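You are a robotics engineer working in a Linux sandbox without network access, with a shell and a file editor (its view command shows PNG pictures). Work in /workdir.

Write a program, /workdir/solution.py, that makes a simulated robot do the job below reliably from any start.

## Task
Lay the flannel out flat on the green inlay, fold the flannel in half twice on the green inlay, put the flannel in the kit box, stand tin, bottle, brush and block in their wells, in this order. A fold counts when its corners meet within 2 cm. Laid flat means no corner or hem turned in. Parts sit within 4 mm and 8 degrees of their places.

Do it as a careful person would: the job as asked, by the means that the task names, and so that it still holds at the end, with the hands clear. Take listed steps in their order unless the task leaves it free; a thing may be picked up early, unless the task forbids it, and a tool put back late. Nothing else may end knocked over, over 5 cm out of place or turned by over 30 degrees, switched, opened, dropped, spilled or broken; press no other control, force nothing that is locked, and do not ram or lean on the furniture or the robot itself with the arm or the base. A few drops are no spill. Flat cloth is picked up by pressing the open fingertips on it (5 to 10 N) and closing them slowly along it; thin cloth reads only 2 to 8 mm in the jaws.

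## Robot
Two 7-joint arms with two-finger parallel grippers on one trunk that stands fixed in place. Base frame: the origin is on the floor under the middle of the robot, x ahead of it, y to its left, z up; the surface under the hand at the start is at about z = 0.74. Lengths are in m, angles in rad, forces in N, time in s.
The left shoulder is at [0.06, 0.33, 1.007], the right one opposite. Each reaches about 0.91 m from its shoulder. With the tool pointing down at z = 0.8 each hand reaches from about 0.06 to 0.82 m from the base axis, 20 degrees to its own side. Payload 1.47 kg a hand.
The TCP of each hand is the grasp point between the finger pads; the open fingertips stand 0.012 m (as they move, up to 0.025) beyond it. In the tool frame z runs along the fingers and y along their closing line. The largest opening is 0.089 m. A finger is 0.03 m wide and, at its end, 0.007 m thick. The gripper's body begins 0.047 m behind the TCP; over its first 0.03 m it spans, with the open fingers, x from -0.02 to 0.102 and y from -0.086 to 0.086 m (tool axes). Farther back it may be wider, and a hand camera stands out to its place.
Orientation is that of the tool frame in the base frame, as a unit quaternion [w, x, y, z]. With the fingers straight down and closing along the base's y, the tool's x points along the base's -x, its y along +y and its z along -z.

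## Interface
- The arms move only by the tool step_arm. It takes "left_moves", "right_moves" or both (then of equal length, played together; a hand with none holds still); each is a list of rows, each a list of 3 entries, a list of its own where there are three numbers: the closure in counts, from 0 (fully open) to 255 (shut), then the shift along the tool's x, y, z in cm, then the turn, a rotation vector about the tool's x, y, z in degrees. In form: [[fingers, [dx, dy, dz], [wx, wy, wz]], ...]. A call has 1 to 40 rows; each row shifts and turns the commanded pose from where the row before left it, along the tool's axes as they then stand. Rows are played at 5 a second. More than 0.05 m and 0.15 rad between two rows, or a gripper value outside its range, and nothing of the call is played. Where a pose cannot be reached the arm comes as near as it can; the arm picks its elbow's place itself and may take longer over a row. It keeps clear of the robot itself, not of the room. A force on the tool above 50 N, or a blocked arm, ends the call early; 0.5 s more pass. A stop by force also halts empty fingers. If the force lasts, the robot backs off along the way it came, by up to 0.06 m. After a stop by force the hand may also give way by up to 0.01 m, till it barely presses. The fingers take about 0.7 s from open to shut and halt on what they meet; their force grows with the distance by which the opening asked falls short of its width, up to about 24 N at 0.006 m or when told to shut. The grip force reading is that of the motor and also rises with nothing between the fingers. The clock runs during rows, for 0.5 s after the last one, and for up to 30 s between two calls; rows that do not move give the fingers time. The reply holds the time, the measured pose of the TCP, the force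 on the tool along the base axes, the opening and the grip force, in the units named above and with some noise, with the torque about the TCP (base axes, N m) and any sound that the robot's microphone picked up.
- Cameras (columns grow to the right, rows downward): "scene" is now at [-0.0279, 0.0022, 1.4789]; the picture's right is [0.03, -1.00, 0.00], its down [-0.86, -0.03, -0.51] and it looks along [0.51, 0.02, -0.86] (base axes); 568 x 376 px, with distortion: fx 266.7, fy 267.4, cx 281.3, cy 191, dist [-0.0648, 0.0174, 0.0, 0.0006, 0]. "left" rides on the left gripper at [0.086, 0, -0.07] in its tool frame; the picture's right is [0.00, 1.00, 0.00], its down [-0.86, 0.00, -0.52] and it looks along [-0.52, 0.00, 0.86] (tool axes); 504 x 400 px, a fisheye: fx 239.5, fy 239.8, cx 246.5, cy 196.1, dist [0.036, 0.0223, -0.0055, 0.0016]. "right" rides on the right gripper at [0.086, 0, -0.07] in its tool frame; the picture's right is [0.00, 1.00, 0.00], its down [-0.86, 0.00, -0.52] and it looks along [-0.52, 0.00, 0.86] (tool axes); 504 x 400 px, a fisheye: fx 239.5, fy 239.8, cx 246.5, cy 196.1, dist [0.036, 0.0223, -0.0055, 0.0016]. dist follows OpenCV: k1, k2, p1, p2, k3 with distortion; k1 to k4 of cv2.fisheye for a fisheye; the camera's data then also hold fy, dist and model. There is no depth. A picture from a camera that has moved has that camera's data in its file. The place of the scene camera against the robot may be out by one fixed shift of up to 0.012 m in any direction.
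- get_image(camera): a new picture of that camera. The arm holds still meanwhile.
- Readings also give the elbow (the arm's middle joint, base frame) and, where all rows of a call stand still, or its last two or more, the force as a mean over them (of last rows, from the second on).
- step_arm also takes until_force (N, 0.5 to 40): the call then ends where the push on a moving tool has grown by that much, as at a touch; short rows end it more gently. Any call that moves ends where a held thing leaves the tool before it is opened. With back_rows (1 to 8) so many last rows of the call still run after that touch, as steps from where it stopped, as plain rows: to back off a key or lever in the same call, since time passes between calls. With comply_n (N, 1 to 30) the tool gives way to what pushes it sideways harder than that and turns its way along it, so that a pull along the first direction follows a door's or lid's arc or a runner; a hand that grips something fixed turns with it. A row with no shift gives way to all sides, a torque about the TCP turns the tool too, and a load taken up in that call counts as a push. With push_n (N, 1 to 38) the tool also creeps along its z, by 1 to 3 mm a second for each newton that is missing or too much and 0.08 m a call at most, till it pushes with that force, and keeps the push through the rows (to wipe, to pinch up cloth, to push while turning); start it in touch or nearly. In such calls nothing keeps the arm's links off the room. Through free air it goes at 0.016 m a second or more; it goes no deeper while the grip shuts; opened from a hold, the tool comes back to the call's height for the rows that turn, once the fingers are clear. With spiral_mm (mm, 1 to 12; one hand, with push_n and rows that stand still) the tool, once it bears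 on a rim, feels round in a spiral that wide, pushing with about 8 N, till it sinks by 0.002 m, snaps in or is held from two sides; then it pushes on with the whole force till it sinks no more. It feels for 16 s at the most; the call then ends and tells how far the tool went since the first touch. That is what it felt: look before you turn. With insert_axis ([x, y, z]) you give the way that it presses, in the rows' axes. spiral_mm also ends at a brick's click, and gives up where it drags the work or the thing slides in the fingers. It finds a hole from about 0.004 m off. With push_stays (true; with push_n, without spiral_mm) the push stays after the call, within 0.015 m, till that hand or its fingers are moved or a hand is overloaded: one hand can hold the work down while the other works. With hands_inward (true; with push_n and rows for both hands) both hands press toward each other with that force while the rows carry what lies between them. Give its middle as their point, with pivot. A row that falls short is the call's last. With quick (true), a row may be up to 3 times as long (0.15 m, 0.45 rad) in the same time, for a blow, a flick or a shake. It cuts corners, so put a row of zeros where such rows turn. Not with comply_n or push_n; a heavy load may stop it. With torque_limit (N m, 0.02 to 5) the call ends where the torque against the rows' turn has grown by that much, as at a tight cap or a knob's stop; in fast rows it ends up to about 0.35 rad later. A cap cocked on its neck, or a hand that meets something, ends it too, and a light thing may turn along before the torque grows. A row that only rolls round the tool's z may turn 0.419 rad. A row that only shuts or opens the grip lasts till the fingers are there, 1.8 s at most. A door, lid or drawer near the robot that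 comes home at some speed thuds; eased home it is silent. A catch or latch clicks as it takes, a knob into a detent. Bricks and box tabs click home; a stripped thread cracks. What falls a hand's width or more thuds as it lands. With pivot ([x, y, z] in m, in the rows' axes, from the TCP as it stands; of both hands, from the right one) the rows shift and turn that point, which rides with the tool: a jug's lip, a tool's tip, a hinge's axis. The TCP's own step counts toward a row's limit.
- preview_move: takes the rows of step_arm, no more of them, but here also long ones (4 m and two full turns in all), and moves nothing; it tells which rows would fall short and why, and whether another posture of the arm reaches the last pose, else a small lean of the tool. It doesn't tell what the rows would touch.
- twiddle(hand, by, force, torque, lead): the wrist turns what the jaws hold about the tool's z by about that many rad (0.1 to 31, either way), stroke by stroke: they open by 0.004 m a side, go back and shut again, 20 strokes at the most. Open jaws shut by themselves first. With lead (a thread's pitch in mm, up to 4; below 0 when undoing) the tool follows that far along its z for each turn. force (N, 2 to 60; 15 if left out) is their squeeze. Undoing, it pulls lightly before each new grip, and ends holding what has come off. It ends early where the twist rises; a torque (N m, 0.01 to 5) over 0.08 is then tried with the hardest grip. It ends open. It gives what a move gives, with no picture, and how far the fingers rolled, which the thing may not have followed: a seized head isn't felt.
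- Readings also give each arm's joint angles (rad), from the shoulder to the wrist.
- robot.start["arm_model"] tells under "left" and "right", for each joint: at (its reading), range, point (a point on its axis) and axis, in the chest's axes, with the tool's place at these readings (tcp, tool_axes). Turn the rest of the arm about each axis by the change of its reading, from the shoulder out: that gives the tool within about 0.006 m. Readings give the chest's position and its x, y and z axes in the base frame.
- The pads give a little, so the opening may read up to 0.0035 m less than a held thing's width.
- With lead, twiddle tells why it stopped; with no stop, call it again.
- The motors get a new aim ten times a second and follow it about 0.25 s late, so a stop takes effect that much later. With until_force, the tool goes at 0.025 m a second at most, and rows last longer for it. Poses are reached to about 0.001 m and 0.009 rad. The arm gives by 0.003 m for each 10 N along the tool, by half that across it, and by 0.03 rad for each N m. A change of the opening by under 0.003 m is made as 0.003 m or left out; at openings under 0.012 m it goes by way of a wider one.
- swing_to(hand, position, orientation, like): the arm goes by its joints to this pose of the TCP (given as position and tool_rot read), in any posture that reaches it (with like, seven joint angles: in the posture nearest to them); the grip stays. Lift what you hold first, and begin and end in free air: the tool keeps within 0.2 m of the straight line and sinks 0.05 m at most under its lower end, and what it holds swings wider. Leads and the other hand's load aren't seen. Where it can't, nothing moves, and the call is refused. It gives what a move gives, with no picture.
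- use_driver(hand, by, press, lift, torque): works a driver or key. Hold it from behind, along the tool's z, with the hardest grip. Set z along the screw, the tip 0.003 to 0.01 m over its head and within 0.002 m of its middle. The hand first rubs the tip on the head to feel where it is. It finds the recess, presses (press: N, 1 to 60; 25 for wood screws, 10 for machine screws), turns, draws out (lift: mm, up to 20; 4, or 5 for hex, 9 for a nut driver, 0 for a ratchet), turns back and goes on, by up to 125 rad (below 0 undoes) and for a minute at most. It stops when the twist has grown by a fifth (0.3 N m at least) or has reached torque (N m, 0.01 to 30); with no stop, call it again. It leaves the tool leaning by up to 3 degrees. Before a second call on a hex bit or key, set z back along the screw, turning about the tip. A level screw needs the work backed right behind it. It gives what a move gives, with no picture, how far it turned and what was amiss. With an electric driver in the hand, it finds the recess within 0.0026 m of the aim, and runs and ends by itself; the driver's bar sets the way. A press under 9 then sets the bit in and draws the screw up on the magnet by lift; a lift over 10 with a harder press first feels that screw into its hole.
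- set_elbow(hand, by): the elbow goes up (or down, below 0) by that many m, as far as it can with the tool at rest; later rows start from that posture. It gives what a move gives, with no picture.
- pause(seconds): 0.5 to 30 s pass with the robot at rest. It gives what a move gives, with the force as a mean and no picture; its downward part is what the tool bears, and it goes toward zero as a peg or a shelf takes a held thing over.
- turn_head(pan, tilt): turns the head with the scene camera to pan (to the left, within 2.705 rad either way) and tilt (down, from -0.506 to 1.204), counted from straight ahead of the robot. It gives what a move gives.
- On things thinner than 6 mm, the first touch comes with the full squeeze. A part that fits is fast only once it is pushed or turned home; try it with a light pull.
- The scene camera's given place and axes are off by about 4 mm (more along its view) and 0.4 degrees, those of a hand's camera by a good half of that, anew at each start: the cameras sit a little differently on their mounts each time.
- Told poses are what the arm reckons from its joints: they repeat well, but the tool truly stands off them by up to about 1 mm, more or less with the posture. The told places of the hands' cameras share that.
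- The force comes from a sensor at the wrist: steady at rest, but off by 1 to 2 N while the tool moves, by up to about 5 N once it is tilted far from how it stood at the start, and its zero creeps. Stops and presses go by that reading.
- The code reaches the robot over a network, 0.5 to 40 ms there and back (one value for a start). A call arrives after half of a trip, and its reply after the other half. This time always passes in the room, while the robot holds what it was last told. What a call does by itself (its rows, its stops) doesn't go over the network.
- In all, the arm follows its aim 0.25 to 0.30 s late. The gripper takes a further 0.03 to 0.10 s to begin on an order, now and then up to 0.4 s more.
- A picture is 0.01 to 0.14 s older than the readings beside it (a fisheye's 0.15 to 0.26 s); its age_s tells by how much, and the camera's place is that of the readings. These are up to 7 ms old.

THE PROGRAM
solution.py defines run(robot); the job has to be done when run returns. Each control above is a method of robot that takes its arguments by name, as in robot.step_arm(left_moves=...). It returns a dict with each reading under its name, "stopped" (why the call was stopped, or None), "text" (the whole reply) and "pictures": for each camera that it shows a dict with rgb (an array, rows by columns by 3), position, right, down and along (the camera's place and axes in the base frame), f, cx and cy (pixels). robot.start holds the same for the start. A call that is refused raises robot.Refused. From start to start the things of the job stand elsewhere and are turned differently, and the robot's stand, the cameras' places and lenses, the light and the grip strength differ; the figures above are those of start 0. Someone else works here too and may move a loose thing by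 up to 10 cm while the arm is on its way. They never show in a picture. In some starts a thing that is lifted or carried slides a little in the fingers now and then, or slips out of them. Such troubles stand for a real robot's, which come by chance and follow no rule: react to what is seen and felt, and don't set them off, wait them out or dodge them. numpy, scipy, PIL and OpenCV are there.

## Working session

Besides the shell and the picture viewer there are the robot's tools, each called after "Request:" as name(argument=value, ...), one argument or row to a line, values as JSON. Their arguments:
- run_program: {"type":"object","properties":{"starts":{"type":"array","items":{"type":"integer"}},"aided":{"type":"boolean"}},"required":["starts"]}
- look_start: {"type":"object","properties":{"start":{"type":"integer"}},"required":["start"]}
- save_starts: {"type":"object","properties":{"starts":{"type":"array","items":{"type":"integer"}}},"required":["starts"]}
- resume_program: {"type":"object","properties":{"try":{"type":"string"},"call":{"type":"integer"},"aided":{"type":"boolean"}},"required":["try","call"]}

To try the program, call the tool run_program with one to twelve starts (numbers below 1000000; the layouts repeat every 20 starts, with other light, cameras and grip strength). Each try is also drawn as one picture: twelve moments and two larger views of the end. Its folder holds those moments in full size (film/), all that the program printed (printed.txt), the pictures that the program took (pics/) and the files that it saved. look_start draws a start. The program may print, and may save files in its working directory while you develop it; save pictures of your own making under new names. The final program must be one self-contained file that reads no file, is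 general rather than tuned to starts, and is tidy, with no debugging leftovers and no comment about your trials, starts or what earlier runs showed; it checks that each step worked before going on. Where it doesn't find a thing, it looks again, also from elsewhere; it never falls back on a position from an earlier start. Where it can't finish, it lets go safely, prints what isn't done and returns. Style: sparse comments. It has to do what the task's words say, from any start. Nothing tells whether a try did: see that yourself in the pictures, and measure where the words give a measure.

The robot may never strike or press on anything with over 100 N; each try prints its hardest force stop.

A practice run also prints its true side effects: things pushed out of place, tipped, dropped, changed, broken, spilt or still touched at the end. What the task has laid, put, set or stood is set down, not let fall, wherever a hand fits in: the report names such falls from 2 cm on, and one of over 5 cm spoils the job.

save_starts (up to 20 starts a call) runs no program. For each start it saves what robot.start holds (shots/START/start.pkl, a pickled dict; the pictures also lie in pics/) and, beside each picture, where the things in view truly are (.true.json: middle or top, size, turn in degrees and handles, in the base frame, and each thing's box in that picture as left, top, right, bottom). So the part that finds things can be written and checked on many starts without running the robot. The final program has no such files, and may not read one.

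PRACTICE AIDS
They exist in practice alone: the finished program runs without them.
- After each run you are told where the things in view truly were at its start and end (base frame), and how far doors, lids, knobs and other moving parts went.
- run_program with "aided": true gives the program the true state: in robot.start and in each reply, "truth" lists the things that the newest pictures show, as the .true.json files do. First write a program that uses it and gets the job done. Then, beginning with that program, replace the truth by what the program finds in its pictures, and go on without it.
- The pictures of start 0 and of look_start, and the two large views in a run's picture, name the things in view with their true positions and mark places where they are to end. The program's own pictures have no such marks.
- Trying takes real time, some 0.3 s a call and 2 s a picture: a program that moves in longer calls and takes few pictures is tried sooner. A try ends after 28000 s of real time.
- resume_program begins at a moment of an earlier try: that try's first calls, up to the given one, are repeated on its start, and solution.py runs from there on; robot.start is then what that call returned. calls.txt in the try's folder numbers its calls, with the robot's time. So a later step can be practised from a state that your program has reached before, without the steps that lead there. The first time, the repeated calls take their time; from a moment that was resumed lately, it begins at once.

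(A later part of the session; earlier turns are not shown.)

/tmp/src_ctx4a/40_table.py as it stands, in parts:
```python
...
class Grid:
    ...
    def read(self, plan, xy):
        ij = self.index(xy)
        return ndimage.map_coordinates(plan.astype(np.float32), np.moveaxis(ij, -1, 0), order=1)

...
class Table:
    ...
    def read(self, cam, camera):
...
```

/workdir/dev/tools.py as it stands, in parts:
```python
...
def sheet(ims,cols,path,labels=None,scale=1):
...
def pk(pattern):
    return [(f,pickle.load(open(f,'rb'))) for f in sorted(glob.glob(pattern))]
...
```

```bash
cd /workdir; cat src/10_cam.py src/30_rig.py src/40_table.py
```

```text
class Cam:
    """A picture with its camera's place and lens."""

    def __init__(self, pic):
        self.rgb = np.ascontiguousarray(pic['rgb'])
        self.pos = np.array(pic['position'], float)
        axes = np.array([pic['right'], pic['down'], pic['along']], float).T
        u, _, vt = np.linalg.svd(axes)
        self.rot = u @ vt
        self.told = (self.pos, self.rot)
        self.f = np.array([pic['f'], pic.get('fy', pic['f'])], float)
        self.c = np.array([pic['cx'], pic['cy']], float)
        self.k = np.zeros(5)
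        dist = np.array(pic.get('dist', []), float)
        self.k[:len(dist)] = dist
        self.fisheye = pic.get('model') == 'fisheye'
        self.h, self.w = self.rgb.shape[:2]

    def mounted(self, error):
        """Move the camera by its mount's error: a shift and a turn in the camera's own axes."""
        self.pos = self.told[0] + self.told[1] @ error[:3]
        self.rot = self.told[1] @ turn(error[3:])
        return self

    def sample(self, image, pts, fill=0.0):
        px = self.project(pts)
        return ndimage.map_coordinates(image.astype(np.float32), [px[..., 1], px[..., 0]], order=1, cval=fill)

    def project(self, pts):
        q = (np.asarray(pts, float) - self.pos) @ self.rot
        k = self.k
        if self.fisheye:
            r = np.hypot(q[..., 0], q[..., 1]) + 1e-12
            t = np.minimum(np.arctan2(r, q[..., 2]), 1.6)
            t2 = t * t
            xy = q[..., :2] * (t * (1 + t2 * (k[0] + t2 * (k[1] + t2 * (k[2] + t2 * k[3])))) / r)[..., None]
        else:
            z = np.maximum(q[..., 2], 1e-3)
            x, y = q[..., 0] / z, q[..., 1] / z
            r2 = np.minimum(x * x + y * y, 4.0)
            s = 1 + r2 * (k[0] + r2 * (k[1] + r2 * k[4]))
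            xy = np.stack([x * s + 2 * k[2] * x * y + k[3] * (r2 + 2 * x * x),
                           y * s + k[2] * (r2 + 2 * y * y) + 2 * k[3] * x * y], -1)
        return xy * self.f + self.c

    def rays(self, px):
        px = np.asarray(px, float)
        xy = (px - self.c) / self.f
        k = self.k
        if self.fisheye:
            rd = np.linalg.norm(xy, axis=-1) + 1e-12
            t = rd.copy()
            for _ in range(12):
                t2 = t * t
                t = rd / (1 + t2 * (k[0] + t2 * (k[1] + t2 * (k[2] + t2 * k[3]))))
            d = np.concatenate([xy * (np.sin(t) / rd)[..., None], np.cos(t)[..., None]], -1)
        else:
            u = cv2.undistortPoints(xy.reshape(-1, 1, 2), np.eye(3), k).reshape(xy.shape)
            d = np.concatenate([u, np.ones_like(u[..., :1])], -1)
            d /= np.linalg.norm(d, axis=-1, keepdims=True)
        return d @ self.rot.T

    def on_plane(self, px, z):
        d = self.rays(px)
        return self.pos + d * ((z - self.pos[2]) / np.minimum(d[..., 2], -1e-3))[..., None]


OPENINGS = [0.0, 0.0056, 0.0121, 0.0187, 0.0328, 0.0468, 0.068, 0.0887]
COUNTS = [255, 240, 220, 200, 160, 120, 60, 0]


# Balls that wrap a gripper and its camera: x, y, z in the tool's axes, and radius.
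HAND_BALLS = np.array([
    [0, 0.01, 0.005, 0.02], [0, -0.01, 0.005, 0.02], [0, 0.03, -0.055, 0.027], [0, -0.03, -0.055, 0.027],
    [0, 0.018, -0.1, 0.037], [0, -0.018, -0.1, 0.037], [0, 0, -0.16, 0.048], [0, 0, -0.205, 0.045],
    [0, 0, -0.255, 0.047], [-0.04, 0, -0.1, 0.026], [0.097, 0, -0.085, 0.023], [0.06, 0, -0.11, 0.016]])


def fingertip(opening):
    """How far the fingertips stand beyond the TCP."""
    return float(np.interp(opening, [0.03, 0.045, 0.06, 0.075, 0.0887], [0.025, 0.0235, 0.021, 0.0172, 0.012]))


def finger_balls(opening):
    """Small balls that wrap the two fingers, as in HAND_BALLS."""
    heights = np.linspace(fingertip(opening) - 0.0035, -0.03, 7)
    radii = 0.0035 + 0.14 * (heights[0] - heights)
    return np.array([(x * (0.015 - r), y * (opening / 2 + r), z, r)
                     for z, r in zip(heights, radii) for x in (-1, 0, 1) for y in (-1, 1)])


def counts(width):
    return int(round(np.interp(width, OPENINGS, COUNTS)))


class Rig:
    """The two arms and the cameras, commanded in the base frame."""

    def __init__(self, robot):
        self.robot = robot
        self.now = robot.start
        chest = np.array(self.now['chest position'], float)
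        self.chain = {h: Chain(self.now['arm_model'][h], chest, self.now['chest axes']) for h in HANDS}
        self.wall, self.ceiling = -np.inf, np.inf
        self.opening = {h: self.width(h) if self.width(h) > 0.009 else 0.0 for h in HANDS}

    def call(self, name, **args):
        reply = getattr(self.robot, name)(**args)
        if 'left_position' in reply:
            self.now = reply
        return reply

    def look(self, camera):
        return Cam(self.call('get_image', camera=camera)['pictures'][camera])

    def place(self, hand):
        return np.array(self.now[hand + '_position'], float)

    def axes(self, hand):
        w, x, y, z = self.now[hand + '_tool_rot']
        return Rotation.from_quat([x, y, z, w]).as_matrix()

    def joints(self, hand):
        return np.array(self.now[hand + '_joint angles'], float)

    def width(self, hand):
        return float(self.now[hand + '_gripper_width'])

    def force(self, hand):
        return np.array(self.now.get(hand + '_mean force', self.now[hand + '_force']), float)

    def azimuth(self, hand, p):
        return bearing(p[:2] - self.chain[hand].point[0][:2])

    def elbow_turn(self, hand, p, R):
        """The third joint's angle: the right arm reaches left partly by it, to keep its elbow off the wall."""
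        return 0.5 * np.radians(max(self.azimuth(hand, p - 0.15 * R[:, 2]), 0.0)) if hand == 'right' else 0.0

    def posture(self, hand, p, R):
        """Joint angles for a pose with the elbow up; None if out of reach."""
        chain = self.chain[hand]
        side = chain.axis[0][2]
        az = self.azimuth(hand, p - 0.15 * R[:, 2])
        roll, third = np.radians(wrap(aim_of(R)[0] - az)), self.elbow_turn(hand, p, R)
        q = chain.solve(p, R, [side * np.radians(az) - third, 0.2, third, 1.9, 0, 1.0, -side * roll], lean=third)
        if q is None:
            return None
        q[[4, 6]] = wrap(q[[4, 6]], 2 * np.pi)
        return q if chain.allows(q) else None

    def comfortable(self, hand, p, R, bend=0.75):
        q = self.posture(hand, p, R)
        return q is not None and bend < q[3] < 2.97 and self.off_wall(hand, q) > 0.008

    def off_wall(self, hand, q):
        points, radii = self.balls(hand, q, 0.0887)
        return np.min(points[:, 1] - radii) - self.wall

    def reach(self, hand, place, heading, lean=(0.0, 0.0), along=None):
        """The pose place(axes) with no more added lean (outward, or only along a line) than the arm needs."""
        out = toward(self.azimuth(hand, place(aim(heading, lean))))
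        if along is not None:
            out = along * np.sign(along @ out)
        for more in sorted(range(-30, 46, 3), key=abs):
            R = aim(heading, lean + more * out)
            if self.comfortable(hand, place(R), R, 0.96):
                return place(R), R
        raise Unreachable

    def swing(self, hand, p, R):
        """Go to a pose by the joints, higher up if the hand would dip toward the table on the way."""
        p0, R0 = self.place(hand), self.axes(hand)
        for lift in (0.0, 0.05, 0.1):
            q0 = self.chain[hand].solve(p0 + lift * UP, R0, self.joints(hand))
            q1 = self.posture(hand, p + lift * UP, R)
            if q0 is None or q1 is None:
                return
            path = [self.balls(hand, q, 0.0887) for q in np.linspace(q0, q1, 16)]
            sides, lows = np.array([np.min(points[:, 1:] - radii[:, None], 0) for points, radii in path]).T
            if sides.min() < min(sides[0] - 0.004, self.wall):
                return
            if lows.min() > min(lows[0] - lift, lows[-1] - lift, self.ceiling) - 0.005:
                break
        if lift and self.move({hand: [(p0 + lift * UP, None)]}):
            return
        x, y, z, w = Rotation.from_matrix(R).as_quat()
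        try:
            reply = self.call('swing_to', hand=hand, position=(p + lift * UP).tolist(),
                              orientation=[w, x, y, z], like=q1.tolist())
        except self.robot.Refused:
            return
        if reply['stopped']:
            raise Unreachable('the %s arm is blocked' % hand)
        if lift:
            self.move({hand: [(p, R)]}, rest=1)

    def balls(self, hand, q, opening):
        tcp, R, points, axes = self.chain[hand].frames(q)
        local = HAND_BALLS[:, :3].copy()
        local[:4, 1] += np.sign(local[:4, 1]) * opening * np.array([0.45, 0.45, 0.35, 0.35])
        elbow, wrist = points[3], points[5]
        bend = wrist + axes[4] * (axes[4] @ (elbow - wrist))
        fore, yoke = bend - wrist, wrist - 0.055 * axes[5]
        limb = [wrist, yoke, yoke + 0.2 * fore, wrist + 0.45 * fore, wrist + 0.7 * fore, bend, elbow]
        return np.vstack([tcp + local @ R.T, limb]), np.r_[HAND_BALLS[:, 3], 0.05, 0.047, 0.042, 0.058, 0.058, 0.07, 0.11]

    def room(self, q, opening):
        """The least gap between the two arms, or from an arm to the wall."""
        (a, ra), (b, rb) = (self.balls(h, q[h], opening[h]) for h in HANDS)
        between = np.min(np.linalg.norm(a[:, None] - b, axis=-1) - ra[:, None] - rb)
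        return min(between, np.min(b[:, 1] - rb) - self.wall + 0.004)

    def rehearse(self, poses, q=None, clearance=None):
        """Follow poses in thought as the arm would; gives the least gap (-1 if it can't) and the last joints."""
        q = dict(q or {h: self.joints(h) for h in HANDS})
        opening, gap = dict(self.opening), np.inf
        for stage in zip(*poses.values()):
            for hand, (p, R, width) in zip(poses, stage):
                q[hand], opening[hand] = self.chain[hand].solve(p, R, q[hand], rounds=10), width
                if q[hand] is None or not self.chain[hand].allows(q[hand]):
                    return -1.0, None
                if clearance:
                    gap = min(gap, clearance(hand, q[hand], width))
            gap = min(gap, self.room(q, opening))
            if gap < -0.01:
                return gap, None
        return gap, q

    def route(self, ways, step=0.045, rate=0.12, start=None):
        """Rows' poses through each hand's waypoints (place, axes[, opening]); None keeps the value."""
        state = dict(start or {h: (self.place(h), self.axes(h), self.opening[h]) for h in ways})
        poses = {h: [] for h in ways}
        for stage in zip(*ways.values()):
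            legs, rows = {}, 1
            for hand, point in zip(ways, stage):
                p0, R0, w0 = state[hand]
                p1, R1, w1 = [old if new is None else new for new, old in zip((*point, None), state[hand])]
                (h0, l0), (h1, l1) = aim_of(R0), aim_of(R1)
                a0, a1 = self.azimuth(hand, p0), self.azimuth(hand, p1)
                twist = wrap(h1 - h0)
                if max(norm(l0), norm(l1)) < 40 and abs(twist) > 12:
                    twist = a1 + wrap(h1 - a1) - a0 - wrap(h0 - a0)  # never through the wrist's end stop
                swept = np.radians(np.hypot(twist, norm(l1 - l0)))
                rows = max(rows, int(np.ceil(norm(p1 - p0) / step)), int(np.ceil(swept / rate)))
                legs[hand] = (p0, p1 - p0, h0, twist, l0, l1 - l0, w0, w1 - w0)
                state[hand] = (np.asarray(p1, float), R1, w1)
            for hand, (p0, dp, h0, dh, l0, dl, w0, dw) in legs.items():
                poses[hand] += [(p0 + u * dp, aim(h0 + u * dh, l0 + u * dl), w0 + u * dw)
                                for u in np.arange(1, rows + 1) / rows]
        return poses

    def play(self, poses, **options):
        rows = {}
        for hand, path in poses.items():
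            p, R = self.place(hand), self.axes(hand)
            rows[hand] = []
            for q, S, width in path:
                rows[hand].append([counts(width), np.round(R.T @ (q - p) * 100, 4).tolist(),
                                   np.round(np.degrees(turn_of(R.T @ S)), 4).tolist()])
                p, R = q, S
        for i in range(0, max(map(len, rows.values())), 40):
            reply = self.call('step_arm', **{h + '_moves': r[i:i + 40] for h, r in rows.items()}, **options)
            for hand, path in poses.items():
                self.opening[hand] = path[min(i + 39, len(path) - 1)][2]
            if reply['stopped']:
                return reply['stopped']
        return None

    def move(self, ways, step=0.045, rate=0.12, rest=0, **options):
        poses = self.route(ways, step, rate)
        return self.play({h: path + path[-1:] * rest for h, path in poses.items()}, **options)

    def fly(self, ways, drift=0.7):
        """Free moves of empty hands: along the waypoints if the arms can, else by the joints to the last one."""
        poses = self.route(ways, 0.09, 0.26)
        gap, q = self.rehearse(poses)
        if gap > 0.004 and all(abs(q[h][2] - self.elbow_turn(h, *poses[h][-1][:2])) < drift for h in ways):
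            if self.play({h: path + path[-1:] * 2 for h, path in poses.items()}, quick=True):
                return False
        if not self.arrived(poses):
            try:
                for hand in list(ways) * len(ways):
                    if not self.arrived({hand: poses[hand]}):
                        self.swing(hand, *poses[hand][-1][:2])
            except Unreachable:
                return False
            widths = {h: path[-1][2] for h, path in poses.items() if counts(path[-1][2]) != counts(self.opening[h])}
            if widths and self.arrived(poses):
                self.grip(widths)
        return self.arrived(poses)

    def arrived(self, poses, slack=0.012):
        return all(norm(self.place(h) - path[-1][0]) < slack and norm(turn_of(self.axes(h).T @ path[-1][1])) < 0.06
                   for h, path in poses.items())

    def grip(self, widths, rows=1, rest=0, **options):
        moves = {}
        for hand, width in widths.items():
            way = list(np.linspace(self.opening[hand], width, rows + 1)[1:]) + [width] * rest
            moves[hand + '_moves'] = [[counts(w), [0, 0, 0], [0, 0, 0]] for w in way]
            self.opening[hand] = width
        return self.call('step_arm', **moves, **options)['stopped']


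WALL_MARGIN = 0.012


class Grid:
    """A plan view of the table: cell (i, j) lies at origin + cell * (i, j)."""

    def __init__(self, low, high, cell):
        self.origin, self.cell = np.array(low[:2], float), cell
        self.shape = tuple(np.ceil((np.array(high[:2]) - self.origin) / cell).astype(int))
        self.xy = self.world(np.stack(np.indices(self.shape), -1))

    def world(self, ij):
        return self.origin + self.cell * np.asarray(ij, float)

    def index(self, xy):
        return (np.asarray(xy)[..., :2] - self.origin) / self.cell

    def warp(self, cam, image, z, fill=0.0):
        px = cam.project(np.dstack([self.xy, np.full(self.shape, z)])).astype(np.float32)
        return cv2.remap(image.astype(np.float32), px[..., 0], px[..., 1], cv2.INTER_LINEAR,
                         borderMode=cv2.BORDER_CONSTANT, borderValue=(fill,) * 4)

    def read(self, plan, xy):
        ij = self.index(xy)
        return ndimage.map_coordinates(plan.astype(np.float32), np.moveaxis(ij, -1, 0), order=1)

    def outline(self, mask):
        found, _ = cv2.findContours(mask.astype(np.uint8), cv2.RETR_EXTERNAL, cv2.CHAIN_APPROX_NONE)
        return self.world(max(found, key=cv2.contourArea)[:, 0, ::-1])


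def disc(radius):
    r = int(np.ceil(radius))
    return (np.hypot(*np.mgrid[-r:r + 1, -r:r + 1]) <= radius + 0.01).astype(np.uint8)


def grow(mask, radius):
    return cv2.dilate(mask.astype(np.uint8), disc(radius)) > 0


def shrink(mask, radius):
    return cv2.erode(mask.astype(np.uint8), disc(radius)) > 0


def largest(mask):
    labels, n = ndimage.label(mask)
    if n == 0:
        return mask
    return labels == 1 + np.argmax(np.bincount(labels.ravel())[1:])


def tints(cam, balance=(0.0, 0.0), blur=0.7):
    """Per pixel: log red/green and log blue/green less a camera's cast, and the brightness."""
    rgb = cv2.GaussianBlur(cam.rgb.astype(np.float32), (0, 0), blur)
    logs = np.log(rgb + 4)
    return logs[..., 0] - logs[..., 1] - balance[0], logs[..., 2] - logs[..., 1] - balance[1], rgb.max(-1)


def own_gripper(cam, p, R, opening):
    """The pixels of a hand camera that its gripper or the lens' rim may cover."""
    rows, cols = np.indices((cam.h, cam.w))
    hidden = np.uint8((np.hypot(cols - cam.c[0], rows - cam.c[1]) > 1.1 * cam.f[0]) | (rows - cam.c[1] > 138))
    profile = np.array([(0, 0.001), (0.009, 0.001), (0, -0.055), (0.03, -0.045), (0.06, -0.06)])
    profile += (opening / 2 - 0.0007, fingertip(opening))
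    for side in (-1, 1):
        finger = np.array([(x, side * y, z) for x in (-0.016, 0.016) for y, z in profile])
        cv2.fillConvexPoly(hidden, cv2.convexHull(np.int32(np.round(cam.project(p + finger @ R.T)))), 1)
    return hidden > 0


class Table:
    """The table top with the green inlay, and each camera's colour cast measured on the inlay."""

    def __init__(self, rig):
        self.rig = rig
        self.z = 0.74
        rig.ceiling = self.z + 0.1
        self.balance = {}
        self.mount = {}

    def weigh(self, cam, camera):
        red, blue, value = tints(cam, blur=2.0)
        usable = (value > 50) & ~cam.hidden
        if camera in HANDS:
            xy = cam.on_plane(np.moveaxis(np.indices((cam.h, cam.w))[::-1], 0, -1), self.z)[..., :2]
            usable &= np.all((xy > self.low) & (xy < self.high), -1)
        if usable.sum() > 3000:
            green = largest(usable & (red < np.percentile(red[usable], 2) + 0.06))
            self.balance[camera] = (float(np.median(red[green])), float(np.median(blue[green])))

    def read(self, cam, camera):
        cam.mounted(self.mount.get(camera, np.zeros(6)))
        cam.hidden = np.zeros((cam.h, cam.w), bool)
        if camera in HANDS:
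            cam.hidden = own_gripper(cam, self.rig.place(camera), self.rig.axes(camera), self.rig.width(camera))
        if camera not in self.balance:
            self.weigh(cam, camera)
        cam.cast = self.balance.get(camera, self.balance['scene'])
        cam.red, cam.blue, cam.value = tints(cam, cam.cast)
        wood = np.hypot(cam.red - 0.45, cam.blue + 0.29) < 0.06
        green = (np.hypot(cam.red, cam.blue) < 0.06) & ~cam.hidden
        cam.level = cam.value / np.median(np.r_[cam.value[wood], 1.25 * cam.value[green], 160.0])
        return cam

    def look(self, camera):
        return self.read(self.rig.look(camera), camera)

    def on_inlay(self, xy, margin=0.0):
        return bool(np.all(xy[:2] > self.low + margin) and np.all(xy[:2] < self.high - margin))

    def vantage(self, hand, xy, height, heading, lean=13.0):
        """The pose that puts a hand's camera at a height over a place."""
        eye = at(xy + 0.1 * height * toward(heading), self.z + height)
        return self.rig.reach(hand, lambda R: eye - R @ EYE, heading, lean * toward(heading))

    def parking(self, hand):
        side = SIDES[hand]
        p = at((max(self.mid[0] - 0.1, 0.4), self.mid[1] + side * 0.31), self.z + 0.25)
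        return self.rig.reach(hand, lambda R: p, side * 30.0)

    def park(self, *hands):
        return self.rig.fly({h: [(*self.parking(h), 0.04)] for h in hands or HANDS})

    def view(self, hand, xy, height, heading, lean=13.0, opening=0.0887):
        """A picture of a place from a hand's camera, or None if the hand can't get there."""
        try:
            pose = self.vantage(hand, xy, height, heading, lean)
        except Unreachable:
            return None
        return self.look(hand) if self.rig.fly({hand: [(*pose, opening)]}) else None

    def survey(self, cam):
        """Find the inlay and the table's right end, where the wall stands, in a scene picture."""
        grid = Grid((0.1, -1.0), (1.2, 0.8), 0.004)
        green = grid.warp(cam, (np.abs(cam.red) < 0.09) & (np.abs(cam.blue) < 0.1) & (cam.value > 40), self.z) > 0.5
        green = largest(grow(shrink(green, 2), 2))
        if green.sum() * grid.cell ** 2 < 0.08:
            return False
        points = grid.xy[green]
        low, high = points.min(0), points.max(0)
        if np.any(high - low < 0.42) or np.any(high - low > 0.56):
            return False
        self.low, self.high, self.mid = low, high, (low + high) / 2
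        wood = grid.warp(cam, (cam.red > 0.3) & (cam.blue < -0.14), self.z) > 0.5
        wood = grow(shrink(wood, 2), 2)[np.abs(grid.xy[:, 0, 0] - self.mid[0]) < 0.24]
        self.rig.wall = float(np.percentile(grid.xy[0, wood[wood.any(1)].argmax(1), 1], 20)) + WALL_MARGIN
        self.grid = Grid((self.low[0] - 0.06, self.rig.wall), self.high + (0.12, 0.2), 0.002)
        return True

    def border(self, cam):
        """Pixels on the inlay's border, and the side that each lies on: near, right, far, left."""
        offsets = np.arange(-0.035, 0.0351, 0.0005)
        rgb = (cam.rgb / 255.0) ** 2.2
        warmth = rgb[..., 0] - rgb[..., 1] * np.exp(2.2 * cam.cast[0])
        pixels, sides = [], []
        for side in range(4):
            axis, out = side % 2, np.eye(3)[side % 2] * (1 if side > 1 else -1)
            run = np.arange(self.low[1 - axis] + 0.03, self.high[1 - axis] - 0.03, 0.006)
            spots = np.full((len(run), 3), self.z)
            spots[:, axis], spots[:, 1 - axis] = (self.high if side > 1 else self.low)[axis], run
            lines = spots[:, None] + offsets[:, None] * out
            red, warm, hidden = cam.sample(cam.red, lines), cam.sample(warmth, lines), cam.sample(cam.hidden, lines, 1.0)
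            for line, tint, level, unseen in zip(lines, red, warm, hidden):
                i = int(np.argmax(tint > 0.22))
                if not 14 <= i < len(offsets) - 16 or unseen[i - 14:i + 16].any():
                    continue
                if np.abs(tint[i - 14:i - 8]).max() < 0.1 and tint[i + 8:i + 16].min() > 0.34:
                    low, high = level[i - 12:i - 8].mean(), level[i + 8:i + 12].mean()
                    share = np.clip((level[i - 8:i + 9] - low) / (high - low), -0.1, 1.1)
                    pixels.append(cam.project(line[i + 8] - out * 0.0005 * (share.sum() - 0.5)))
                    sides.append(side)
        return np.reshape(pixels, (-1, 2)), np.array(sides, int)

    def fit_mounts(self, cams):
        """The hand cameras' mount errors under which the inlay's border is one rectangle in all pictures."""
        seen = [(HANDS.index(hand), cam, *self.border(cam)) for hand, cam in cams]
        seen = [(k, cam, cam.rays(px) @ cam.rot, sides) for k, cam, px, sides in seen if len(sides) > 10]
        scale = np.r_[[0.002] * 3, [0.004] * 3]
        rough = np.r_[self.low - self.mid, self.high - self.mid, 0.0]

        def misfit(v):
            parts = [v[:12], (v[12:] - rough) / 0.02]
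            for k, cam, rays, sides in seen:
                cam.mounted(v[6 * k:6 * k + 6] * scale)
                d = rays @ cam.rot.T
                distance = (self.z - cam.pos[2]) / d[:, 2]
                xy = ((cam.pos + d * distance[:, None])[:, :2] - self.mid) @ turn(UP * v[16])[:2, :2]
                off = xy[np.arange(len(sides)), sides % 2] - v[12:16][sides]
                parts.append(off * -d[:, 2] / (0.002 * distance + 0.0004))
            return np.concatenate(parts)

        best = optimize.least_squares(misfit, np.r_[np.zeros(12), rough], loss='soft_l1').x
        self.mount.update(left=best[:6] * scale, right=best[6:12] * scale)
        self.rig.wall += (best[13] + best[15]) / 2
        self.low, self.high = self.mid + best[12:14], self.mid + best[14:16]
        self.mid = (self.low + self.high) / 2

    def calibrate(self):
        cams = []
        self.park()
        for hand in HANDS:
            middle, corner = self.mid + (-0.05, SIDES[hand] * 0.06), self.mid + (-0.2, SIDES[hand] * 0.19)
            az = self.rig.azimuth(hand, corner)
            views = [(middle, 0.42, 0), (middle, 0.42, -90), *[(corner, 0.23, az + a) for a in (-140, -50, 45, 135)],
                     (middle, 0.42, 90)]
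            cams += [(hand, cam) for cam in (self.view(hand, *view) for view in views) if cam]
            self.park(hand)
        self.fit_mounts(cams)
```

```bash
cd /workdir; cat dev/harness.py dev/h2.py dev/h3.py dev/x4.py dev/v.py dev/off.py lg.sh; ls runs | tail -30; ls runs/028_start8 runs/028_start8/pics; cat runs/028_start8/log.txt
```

```text
import time, pickle, os
LOG=open('log.txt','w')
def log(*a):
    print(*[np.round(x,3).tolist() if isinstance(x,np.ndarray) else (round(x,4) if isinstance(x,float) else x) for x in a],file=LOG,flush=True)
SIG={0: [0.3876, 0.0573, 1.0599, 0.3857, -0.2556, 1.0872], 1: [0.3799, 0.0943, 1.0846, 0.4148, -0.2048, 1.0568], 2: [0.4628, -0.0019, 1.0597, 0.3746, -0.272, 1.0838], 3: [0.4435, 0.131, 0.9928, 0.4373, -0.3595, 1.0657], 4: [0.5456, 0.023, 1.0247, 0.4425, -0.3324, 1.0427], 5: [0.458, 0.0667, 1.0228, 0.4466, -0.4063, 1.0471], 6: [0.459, 0.1976, 1.0661, 0.4168, -0.201, 1.0218], 7: [0.4353, 0.1566, 1.0369, 0.4126, -0.2095, 1.0839], 8: [0.5431, 0.2445, 0.9837, 0.4229, -0.1883, 1.0356], 9: [0.4124, 0.2106, 1.0703, 0.4273, -0.1774, 1.0203], 10: [0.4446, 0.128, 1.0173, 0.4519, -0.3261, 0.9855], 11: [0.3824, 0.0851, 1.0727, 0.4457, -0.3304, 0.9954], 12: [0.382, 0.0863, 1.0654, 0.4189, -0.1965, 1.0215], 13: [0.4242, 0.1855, 1.0547, 0.4494, -0.2082, 0.9867], 14: [0.4311, 0.1686, 1.0001, 0.5445, -0.2361, 0.9974], 15: [0.4528, 0.096, 1.0515, 0.4699, -0.4212, 1.0164], 16: [0.3804, 0.0925, 1.0735, 0.4689, -0.2561, 1.003], 17: [0.3783, 0.1026, 1.0764, 0.4141, -0.206, 1.0503], 18: [0.445, 0.1275, 1.0225, 0.4028, -0.2274, 1.0442], 19: [0.4343, 0.158, 0.996, 0.4686, -0.256, 0.9996]}
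def layout(robot):
    v=np.array(robot.start['left_position']+robot.start['right_position'])
    return min(SIG,key=lambda k:np.linalg.norm(v-SIG[k]))
STATE={'n':0,'truth':None,'tag':'','t0':time.time()}
_call=Rig.call
def call(self,name,**k):
    t=time.time(); STATE['n']+=1
    try: r=_call(self,name,**k)
    except self.robot.Refused as e:
        log('#',STATE['n'],name,'REFUSED',e); raise
    if r.get('truth'): STATE['truth']=r['truth']
    extra=[l for l in r['text'].split('head pan')[-1].split('\n')[1:] if not l.startswith('stopped')] if 'head pan' in r['text'] else ''
    hs=[h for h in HANDS if h+'_moves' in k or k.get('hand')==h]
    log('#',STATE['n'],name,k.get('camera',''),'t=%s'%r.get('t'),'(%.0f)'%(time.time()-t),(r.get('stopped') or '')[:110],extra or '',
        *['%s %s F%s w%s/%s'%(h[0],r[h+'_position'],r[h+'_force'],r[h+'_gripper_width'],r[h+'_finger_force']) for h in hs if h+'_position' in r])
    if name=='get_image':
        pickle.dump({'pic':r['pictures'][k['camera']],'cam':k['camera'],'truth':r.get('truth'),'last':{a:b for a,b in self.now.items() if a not in('pictures','arm_model')}},open('p%03d_%s.pkl'%(STATE['n'],STATE['tag'] or k['camera']),'wb'))
    return r
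Rig.call=call
_play=Rig.play
def play(self,poses,**k):
    why=_play(self,poses,**k)
    off={h:norm(self.place(h)-p[-1][0]) for h,p in poses.items()}
    if not why and max(off.values())>0.004 and not k.get('push_n'): log('   SHORT',{h:round(v,3) for h,v in off.items()},[l for l in self.now['text'].split('\n') if not l.startswith(('left_','right_','chest','head','t:'))],*[self.joints(h) for h in off])
    return why
Rig.play=play
def true(name,top=False):
    for x in STATE['truth'] or []:
        if x['name']==name and (name!='kit box' or ('top' in x)==top): return x
def corners(say=True):
    f=true('flannel')
    if f and say: log('   TRUE cloth',f['own_corners'],f['lies_open'],f['top_z'],{k:v for k,v in f.items() if k not in('own_corners','lies_open','top_z','name','corners','centre')})
    return f and np.array(f['own_corners'])
def snap(rig,cam,tag):
    STATE['tag']=tag; c=rig.look(cam); STATE['tag']=''; return c
def boot(robot,n):
    "rig and table at a resumed moment of start n"
    s=pickle.load(open('/workdir/shots/%d/start.pkl'%n,'rb'))
    robot.start.setdefault('arm_model',s['arm_model'])
    if 'left_position' not in robot.start: robot.start.update(robot.pause(seconds=0.5))
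    rig=Rig(robot); t=Table(rig); t.survey(t.read(Cam(s['pictures']['scene']),'scene')); STATE['truth']=robot.start.get('truth'); return rig,t
def save_state(scene):
    t=scene.table
    pickle.dump({'table':{k:v for k,v in t.__dict__.items() if k not in('rig','grid')},'wall':t.rig.wall,'box':(scene.box.mid,scene.box.yaw,scene.box.z),'things':[(x.kind.name,x.mid,x.axes) for x in scene.things.values()]},open('state.pkl','wb'))
def boot2(robot,run):
    n=int(run.split('start')[-1])%20
    rig,t=boot(robot,n); s=pickle.load(open('/workdir/runs/%s/state.pkl'%run,'rb')); t.__dict__.update(s['table']); rig.wall=s['wall']
    sc=Scene(t); sc.box=Box(*s['box']); K={k.name:k for k in KINDS}; sc.things={n:Thing(K[n],m,a) for n,m,a in s['things']}
    return rig,t,sc
def variant():
    "next number from a counter shared by parallel tries"
    for k in range(100):
        try: os.mkdir('/workdir/state/v%d'%k); return k
        except FileExistsError: pass
FULL={'tin':'polish tin','bottle':'cleaner bottle','brush':'round brush','block':'buffing block'}
def cmp(th):
    x=th and true(FULL[th.kind.name])
    return th and (th.kind.name,np.round(th.mid,4).tolist(),'tilt %.1f match %.2f'%(th.tilt,th.match),x and ('err',np.round((th.mid-x['centre'])*1e3,1).tolist(),x['tilt']))
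def wrapm(cls,name,after,tag=None):
    f=getattr(cls,name)
    def g(self,*a,**k):
        if tag: STATE['tag']=tag
        r=f(self,*a,**k); after(self,r,*a); return r
    setattr(cls,name,g)
wrapm(Scene,'survey',lambda s,r,*a:log('SURVEY',s.box.mid,s.box.yaw,*[cmp(t) for t in s.things.values()]),'survey')
wrapm(Scene,'inspect',lambda s,r,*a:log('INSPECT',cmp(r)),'insp')
wrapm(Scene,'study_box',lambda s,r,*a:log('BOX',s.box.mid.round(4).tolist(),s.box.yaw,true('kit box') and true('kit box')['centre']),'box')
wrapm(Scene,'is_seated',lambda s,r,k,c:log('SEATED',r,k.name,s.box.well(k.name).round(4).tolist(),true(FULL[k.name])))
for nm in('seat','stand','lay'): wrapm(Stower,'plan_'+nm,lambda s,r,th,nm=nm:log('PLAN',nm,r and (np.round(th.held_from(*r[0]).axis,2).tolist(),np.round(r[1].mid,3).tolist(),round(aim_of(r[0][1])[0]))))
wrapm(Stower,'pick',lambda s,r,*a:log('PICK',r),'pre')
wrapm(Stower,'carry',lambda s,r,*a:log('CARRY',r))
wrapm(Stower,'insert',lambda s,r,*a:log('INSERT',r))
def cloth_obstacle(t,cam):
    m=cloth_plan(t,cam)[0]; g=t.grid; d=(ndimage.distance_transform_edt(~m)*g.cell).astype(np.float32); f=Scene.distance
    def distance(self,points,skip=None):
        ij=np.clip(np.round(g.index(points)).astype(int),0,np.array(g.shape)-1)
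        return np.minimum(f(self,points,skip),np.hypot(d[ij[...,0],ij[...,1]],np.maximum(points[...,2]-0.77,0))+0.02)
    Scene.distance=distance
def qs(s):
    q=Quad(s); return 'area %.2f sides %s diag %s blunt %.0f stray %.0f'%(s.area/SIDE**2,np.round(q.sides*1e3).astype(int).tolist(),np.round(q.diagonals*1e3).astype(int).tolist(),q.blunt*1e3,q.stray*1e3)
def tc():
    f=true('flannel')
    if not f: return ''
    C=np.array(f['own_corners']); D=np.round(1e3*np.array([norm(C[i]-C[j]) for i,j in((0,1),(1,2),(2,3),(3,0),(0,2),(1,3))])).astype(int).tolist()
    return '| open %s d %s'%(f['lies_open'],D)
def tuck(s):
    f=true('flannel')
    if not f or s.area<0.7*SIDE**2: return ''
    q=Quad(s); C=np.array(f['own_corners'])[:,:2]; k=q.facing(toward(0))
    return 'tuck FR,FL,NL,NR %s'%[int(1e3*np.linalg.norm(C-q.corners[(k+i)%4],axis=1).min()) for i in range(4)]
wrapm(Flannel,'overview',lambda s,r,*a:log('VIEW',STATE['n'],qs(r),tc(),tuck(r)),'over')
wrapm(Flannel,'closer',lambda s,r,sh,h,tip:r[1] is None and log('GONE',h,tip),'close')
wrapm(Flannel,'unmoved',lambda s,r,*a:r or log('MOVED'),'hover')
wrapm(Flannel,'draw_out',lambda s,r,*a:(STATE.update(tag='cone'),log('DRAW',STATE['n'],r)))
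wrapm(Flannel,'plan_spread',lambda s,r,*a:log('SPREAD',r and (np.round(r[0]['left'],2).tolist(),np.round(r[0]['right'],2).tolist(),[round(x) for x in r[2].values()],r[4])))
wrapm(Flannel,'hang_and_lay',lambda s,r,*a:log('LAID',STATE['n'],r,round(norm(np.subtract(*s.let_go_at)),3) if r else ''))
for nm in('square_up','fetch','flatten','fold','into_box'): wrapm(Flannel,nm,lambda s,r,*a,nm=nm:log(nm.upper(),STATE['n'],r if isinstance(r,bool) else ''))
wrapm(Flannel,'is_folded',lambda s,r,sh,k:log('FOLDED',k,r))
wrapm(Flannel,'is_in_box',lambda s,r,sh:log('INBOX',r,np.abs(s.scene.box.local(sh.line)-Box.BAY).max(0)))
wrapm(Pincers,'abandon',lambda s,r,*a:log('ABANDON',STATE['n']))
wrapm(Pincers,'pinch',lambda s,r,t,*a:log('PINCH',STATE['n'],r,[s.rig.width(h) for h in t[0]]))
wrapm(Pincers,'go',lambda s,r,*a:r or log('GOFAIL',STATE['n'],[s.rig.width(h) for h in HANDS]))
wrapm(Table,'fit_mounts',lambda *a:0); STATE['tag']='cal'
_run=run
def run(robot):
    STATE['truth']=robot.start.get('truth')
    try: _run(robot)
    except Exception:
        import traceback; log('CRASH',traceback.format_exc()); print('crash')
    log('END',STATE['n'],round(time.time()-STATE['t0']))
def run(robot):
    global CORNER,TUCK,ROUNDS
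    L=layout(robot); rig,t,sc=boot2(robot,'022_start%d'%L); f=Flannel(sc)
    CORNER,TUCK=[(0.03,0),(0.04,0),(0.03,0.02),(0.04,0.02),(0.03,0)][L%5]; ROUNDS=5; log('variant',CORNER,TUCK)
    t.park(); f.is_flat=lambda *a:False
    try: f.flatten()
    except Trouble: pass
    f.overview()
exec(open('/workdir/dev/off.py').read())
pat,cols,scale=sys.argv[1],int(sys.argv[2]),float(sys.argv[3]); skip=sys.argv[4].split(',') if len(sys.argv)>4 else ['close','hover']
L=[(f,d) for f,d in pk('runs/'+pat+'/p*.pkl') if not any(f.endswith('_'+s+'.pkl') for s in skip)]
def im(f,d):
    if f.endswith('over.pkl'):
        n=int(f.split('start')[1].split('/')[0]); g=np.array(truth(n%20)['green inlay']['top'][:2]); grid=Grid(g-[0.27,0.27],g+[0.22,0.27],0.0013); i=plan_img(grid,Cam(d['pic']))
        for x in d['truth'] or []:
            if x['name']=='flannel':
                for k,p in enumerate(x['own_corners']): cv2.circle(i,ppx(grid,p),4,(0,0,255),1); cv2.putText(i,str(k),np.add(ppx(grid,p),4),0,0.4,(255,0,0))
        return i
    return d['pic']['rgb'][20:,40:460,::-1] if d['cam']!='scene' else cv2.resize(d['pic']['rgb'][10:310,60:390,::-1],(420,380),interpolation=cv2.INTER_CUBIC)
sheet([np.ascontiguousarray(im(f,d)) for f,d in L],cols,'/tmp/a.png',[f[5:8]+f.split('/')[-1][:-4] for f,d in L],scale)
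import glob
for f in sorted(glob.glob('/workdir/src/*.py')): exec(open(f).read())
exec(open('/workdir/dev/tools.py').read().replace("exec(open('/workdir/dev/cam.py').read())",""))
class Fake:
    Refused=Exception
    def __init__(s,i): s.start=pickle.load(open(f'/workdir/shots/{i}/start.pkl','rb'))
    def get_image(s,camera): return {'pictures':s.start['pictures']}
def plan_img(grid,cam,z=0.74): return np.ascontiguousarray(np.clip(grid.warp(cam,cam.rgb,z),0,255).astype(np.uint8)[::-1,::-1,::-1])
def ppx(grid,xy):
    ij=grid.index(xy); return (int(round(grid.shape[1]-1-ij[1])),int(round(grid.shape[0]-1-ij[0])))
def plans(pattern,cols,G=None,scale=1,path='/tmp/a.png',tags=None):
    "ortho views of saved pictures with true corners"
    ims=[];lb=[]
    for run in sorted(glob.glob(pattern),key=lambda s:int(s.split('start')[-1])):
        n=int(run.split('start')[-1]); g=np.array(truth(n%20)['green inlay']['top'][:2]); grid=Grid(g-[0.27,0.27],g+[0.25,0.29],0.002); row=[]
        for f,d in pk(run+'/p*.pkl'):
            tag=f.split('_')[-1][:-4]
            if tags and not any(tag.startswith(x) for x in tags): continue
            c=Cam(d['pic']); im=plan_img(grid,c)
            if tag=='taut': im=cv2.resize(c.rgb[:,60:460,::-1],grid.shape[::-1])
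            else:
              for x in d['truth'] or []:
                if x['name']=='flannel':
                    for k,p in enumerate(x['own_corners']): cv2.circle(im,ppx(grid,p),4,(0,0,255),1); cv2.putText(im,str(k),np.add(ppx(grid,p),4),0,0.4,(255,0,0))
            row.append((im,f.split('start')[1][:-4] if tag!='start' else str(n)))
        row=row[:cols]; row+=[(np.zeros((9,9,3),np.uint8),'')]*(cols-len(row))
        ims+=[r[0] for r in row]; lb+=[r[1] for r in row]
    return ims,lb
def replay(run):
    "table with calibration from a survey run, and a reader of its pictures"
    n=int(run.split('start')[-1])%20; f=Fake(n); rig=Rig(f); t=Table(rig); t.survey(t.read(Cam(f.start['pictures']['scene']),'scene'))
    def rd(d):
        rig.now=d['last']; return t.read(Cam(d['pic']),d['cam'])
    t.fit_mounts([(d['cam'],rd(d)) for f,d in pk(run+'/p*_cal*.pkl')])
    return t,rd
#!/bin/bash
# compact cloth log: ./lg.sh 027 [starts]
r=$1; shift
for d in $(if [ $# -gt 0 ]; then for n in "$@"; do echo runs/${r}_start$n; done; else ls -d runs/${r}_start* | sort -V; fi); do echo "== $d"
grep -E "^(variant|VIEW|DRAW|SPREAD|PINCH|GOFAIL|GONE|MOVED|ABANDON|SQUARE_UP|FLATTEN|FOLD|FOLDED|INTO_BOX|INBOX|FETCH|CRASH|END|NOTE)" $d/log.txt | sed -E 's/^SPREAD.*, (-?1)\)/s\1/; s/^PINCH [0-9]+ True/P/; s/^DRAW [0-9]+ True/D/; s/, /,/g; s/0\.00//g; s/ FR,FL,NL,NR//; s/area 0?/a/; s/sides //; s/diag //; s/blunt /b/; s/stray /s/; s/open 0?//; s/ \| / /' | tr '\n' ' ' | sed 's/VIEW/\n/g'; echo; done
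022_start4
022_start5
022_start6
022_start7
022_start8
022_start9
023_start7
024_start7
025_start7
026_start0
026_start1
026_start2
026_start3
026_start4
026_start5
026_start6
026_start7
026_start8
026_start9
027_start0
027_start1
027_start2
027_start3
027_start4
027_start5
027_start6
027_start7
027_start8
027_start9
028_start8
runs/028_start8:
calls.txt
film
film.png
log.txt
p003_over.pkl
p005_c3.pkl
p008_slid.pkl
p011_c3.pkl
p014_slid.pkl
p017_c3.pkl
p020_slid.pkl
p023_c3.pkl
p025_c2.pkl
p028_slid.pkl
p031_c2.pkl
p034_slid.pkl
p037_c2.pkl
p040_slid.pkl
p043_c2.pkl
p046_over.pkl
pics
printed.txt
solution.py

runs/028_start8/pics:
072_left.json
072_left.png
075_left.json
075_left.png
077_right.json
077_right.png
081_right.json
081_right.png
084_right.json
084_right.png
088_right.json
088_right.png
091_right.json
091_right.png
095_right.json
095_right.png
098_right.json
098_right.png
101_right.json
101_right.png
104_right.json
104_right.png
107_right.json
107_right.png
111_right.json
111_right.png
114_right.json
114_right.png
118_right.json
118_right.png
121_right.json
121_right.png
124_left.json
124_left.png
variant 0
# 1 step_arm  t=115.5 (2)   r [0.4199, -0.1088, 0.9901] F[0.1, 0.1, 0.0] w0.0404/0.0
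# 2 step_arm  t=116.6 (1)   l [0.3971, 0.1816, 1.076] F[0.1, -0.4, -0.4] w0.0408/0.1
# 3 get_image left t=None (1)  
VIEW 3 area 0.96 sides [306, 307, 308, 298] diag [435, 426] blunt 17 stray 12 | open 0.93 d [278, 302, 278, 265, 404, 389] tuck FR,FL,NL,NR [30, 2, 7, 31]
# 4 step_arm  t=119.0 (2)   r [0.6421, 0.0383, 0.8561] F[0.0, 0.0, -0.1] w0.0316/0.1
# 5 get_image right t=None (2)  
NOTE edge 15 tip 31 side 2 z 3
# 6 step_arm  t=120.8 (3)   r [0.631, 0.0474, 0.7681] F[-0.1, 0.1, 0.3] w0.0/22.5
# 7 step_arm  t=123.0 (8)   r [0.6129, 0.0637, 0.7659] F[0.7, -0.3, 3.2] w0.0/22.9
# 8 get_image right t=None (1)  
# 9 step_arm  t=124.6 (3)   r [0.6122, 0.0636, 0.8022] F[0.1, 0.1, 0.2] w0.0/24.0
# 10 step_arm  t=126.6 (2)   r [0.6405, 0.0392, 0.8563] F[-0.1, 0.0, 0.1] w0.03/0.0
# 11 get_image right t=None (1)  
NOTE edge 25 tip 41 side -1 z 3
# 12 step_arm  t=128.7 (3)   r [0.6247, 0.054, 0.7686] F[-0.1, 0.2, 0.5] w0.0/23.0
# 13 step_arm  t=130.9 (7)   r [0.6072, 0.0708, 0.7658] F[0.5, -0.8, 3.5] w0.0/22.4
# 14 get_image right t=None (1)  
# 15 step_arm  t=132.5 (3)   r [0.6054, 0.07, 0.8023] F[0.0, 0.2, 0.3] w0.0/22.7
   SHORT {'right': 0.004} ["right joints allow a turn about the tool's z of: [3.491, -3.142]"] [0.506, 0.915, 0.208, 1.168, -0.19, 1.075, -0.127]
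# 16 step_arm  t=134.5 (2)   r [0.6407, 0.0393, 0.8553] F[0.2, -0.1, 0.1] w0.03/0.1
# 17 get_image right t=None (1)  
NOTE edge 25 tip 41 side -4 z 3
# 18 step_arm  t=136.7 (4)   r [0.625, 0.0528, 0.7687] F[0.2, 0.1, 0.3] w0.0/22.5
# 19 step_arm  t=138.9 (7)   r [0.6071, 0.0698, 0.7659] F[0.7, -0.6, 3.1] w0.0/22.5
# 20 get_image right t=None (1)  
# 21 step_arm  t=140.5 (4)   r [0.6054, 0.0687, 0.8021] F[-0.1, 0.1, -0.2] w0.0/22.8
   SHORT {'right': 0.004} ["right joints allow a turn about the tool's z of: [3.491, -3.142]"] [0.508, 0.918, 0.204, 1.164, -0.187, 1.082, -0.131]
# 22 step_arm  t=142.5 (2)   r [0.6422, 0.0396, 0.8573] F[0.2, -0.2, 0.3] w0.03/0.0
# 23 get_image right t=None (1)  
NOTE edge 24 tip 39 side -2 z 2
# 24 step_arm  t=144.8 (2)   r [0.3475, 0.0151, 0.8535] F[0.3, 0.2, 0.0] w0.03/0.1
# 25 get_image right t=None (2)  
NOTE edge 19 tip 31 side 3 z 0
# 26 step_arm  t=146.6 (3)   r [0.354, 0.0228, 0.7692] F[0.0, 0.0, 0.3] w0.0/22.6
# 27 step_arm  t=148.8 (5)   r [0.3714, 0.0425, 0.7655] F[-0.6, -1.1, 3.2] w0.0/22.7
# 28 get_image right t=None (1)  
# 29 step_arm  t=149.6 (2)   r [0.3704, 0.0409, 0.8042] F[0.4, -0.1, 0.2] w0.0/22.8
# 30 step_arm  t=150.8 (2)   r [0.3481, 0.0171, 0.8549] F[-0.1, 0.0, -0.3] w0.03/0.0
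# 31 get_image right t=None (1)  
NOTE edge 16 tip 15 side 2 z 1
# 32 step_arm  t=152.7 (2)   r [0.3513, 0.0201, 0.7687] F[0.0, 0.2, 0.0] w0.0/22.7
# 33 step_arm  t=154.8 (5)   r [0.3681, 0.0388, 0.7653] F[-0.6, -1.0, 3.5] w0.0/22.1
# 34 get_image right t=None (1)  
# 35 step_arm  t=155.7 (2)   r [0.3677, 0.0382, 0.8039] F[0.0, 0.1, -0.1] w0.0/22.6
# 36 step_arm  t=156.8 (1)   r [0.349, 0.0163, 0.8551] F[-0.3, -0.1, 0.1] w0.03/0.0
# 37 get_image right t=None (1)  
NOTE edge 14 tip 15 side 2 z 1
# 38 step_arm  t=158.8 (2)   r [0.3513, 0.019, 0.7693] F[-0.1, -0.2, 0.3] w0.0/21.6
# 39 step_arm  t=160.9 (5)   r [0.3681, 0.0372, 0.7654] F[-0.4, -1.0, 3.6] w0.0/22.0
# 40 get_image right t=None (2)  
# 41 step_arm  t=161.7 (2)   r [0.3685, 0.0369, 0.804] F[0.2, -0.4, 0.2] w0.0/22.2
# 42 step_arm  t=162.9 (1)   r [0.3472, 0.0174, 0.8553] F[-0.2, 0.0, -0.1] w0.03/0.0
# 43 get_image right t=None (1)  
NOTE edge 14 tip 16 side 3 z 1
# 44 step_arm  t=166.4 (3)   r [0.4207, -0.1088, 0.9893] F[0.1, 0.2, 0.2] w0.0388/0.1
# 45 step_arm  t=167.6 (1)   l [0.3976, 0.1814, 1.0762] F[-0.1, -0.2, -0.2] w0.0408/0.1
# 46 get_image left t=None (1)  
VIEW 46 area 0.95 sides [308, 310, 305, 293] diag [437, 423] blunt 20 stray 14 | open 0.92 d [289, 302, 269, 273, 420, 379] tuck FR,FL,NL,NR [34, 1, 8, 17]
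```

```bash
cd /workdir; cat > /tmp/z.py <<'E'
exec(open('/workdir/dev/off.py').read())
L=pk('runs/028_start8/p*.pkl'); ims=[];lb=[]
for f,d in L:
    if f[-6:-4] in('c3','c2') or 'slid' in f:
        ims.append(np.ascontiguousarray(cv2.resize(d['pic']['rgb'][120:330,140:360,::-1],None,fx=1.7,fy=1.7,interpolation=cv2.INTER_CUBIC))); lb.append(f.split('/')[-1])
sheet(ims[:4]+ims[7:11],4,'/tmp/a.png',lb[:4]+lb[7:11],1)
d=L[0][1]; print([x for x in d['truth'] if x['name']=='flannel'])
E
python3 /tmp/z.py; cat runs/028_start8/printed.txt | tail -20
```

```text
[{'name': 'flannel', 'centre': [0.489, 0.172, 0.742], 'corners': [[0.335, 0.311, 0.753], [0.351, 0.026, 0.744], [0.625, 0.028, 0.747], [0.636, 0.329, 0.743]], 'top_z': 0.758, 'own_corners': [[0.36, 0.034, 0.74], [0.335, 0.311, 0.753], [0.636, 0.329, 0.743], [0.624, 0.051, 0.743]], 'lies_open': 0.93}]
```

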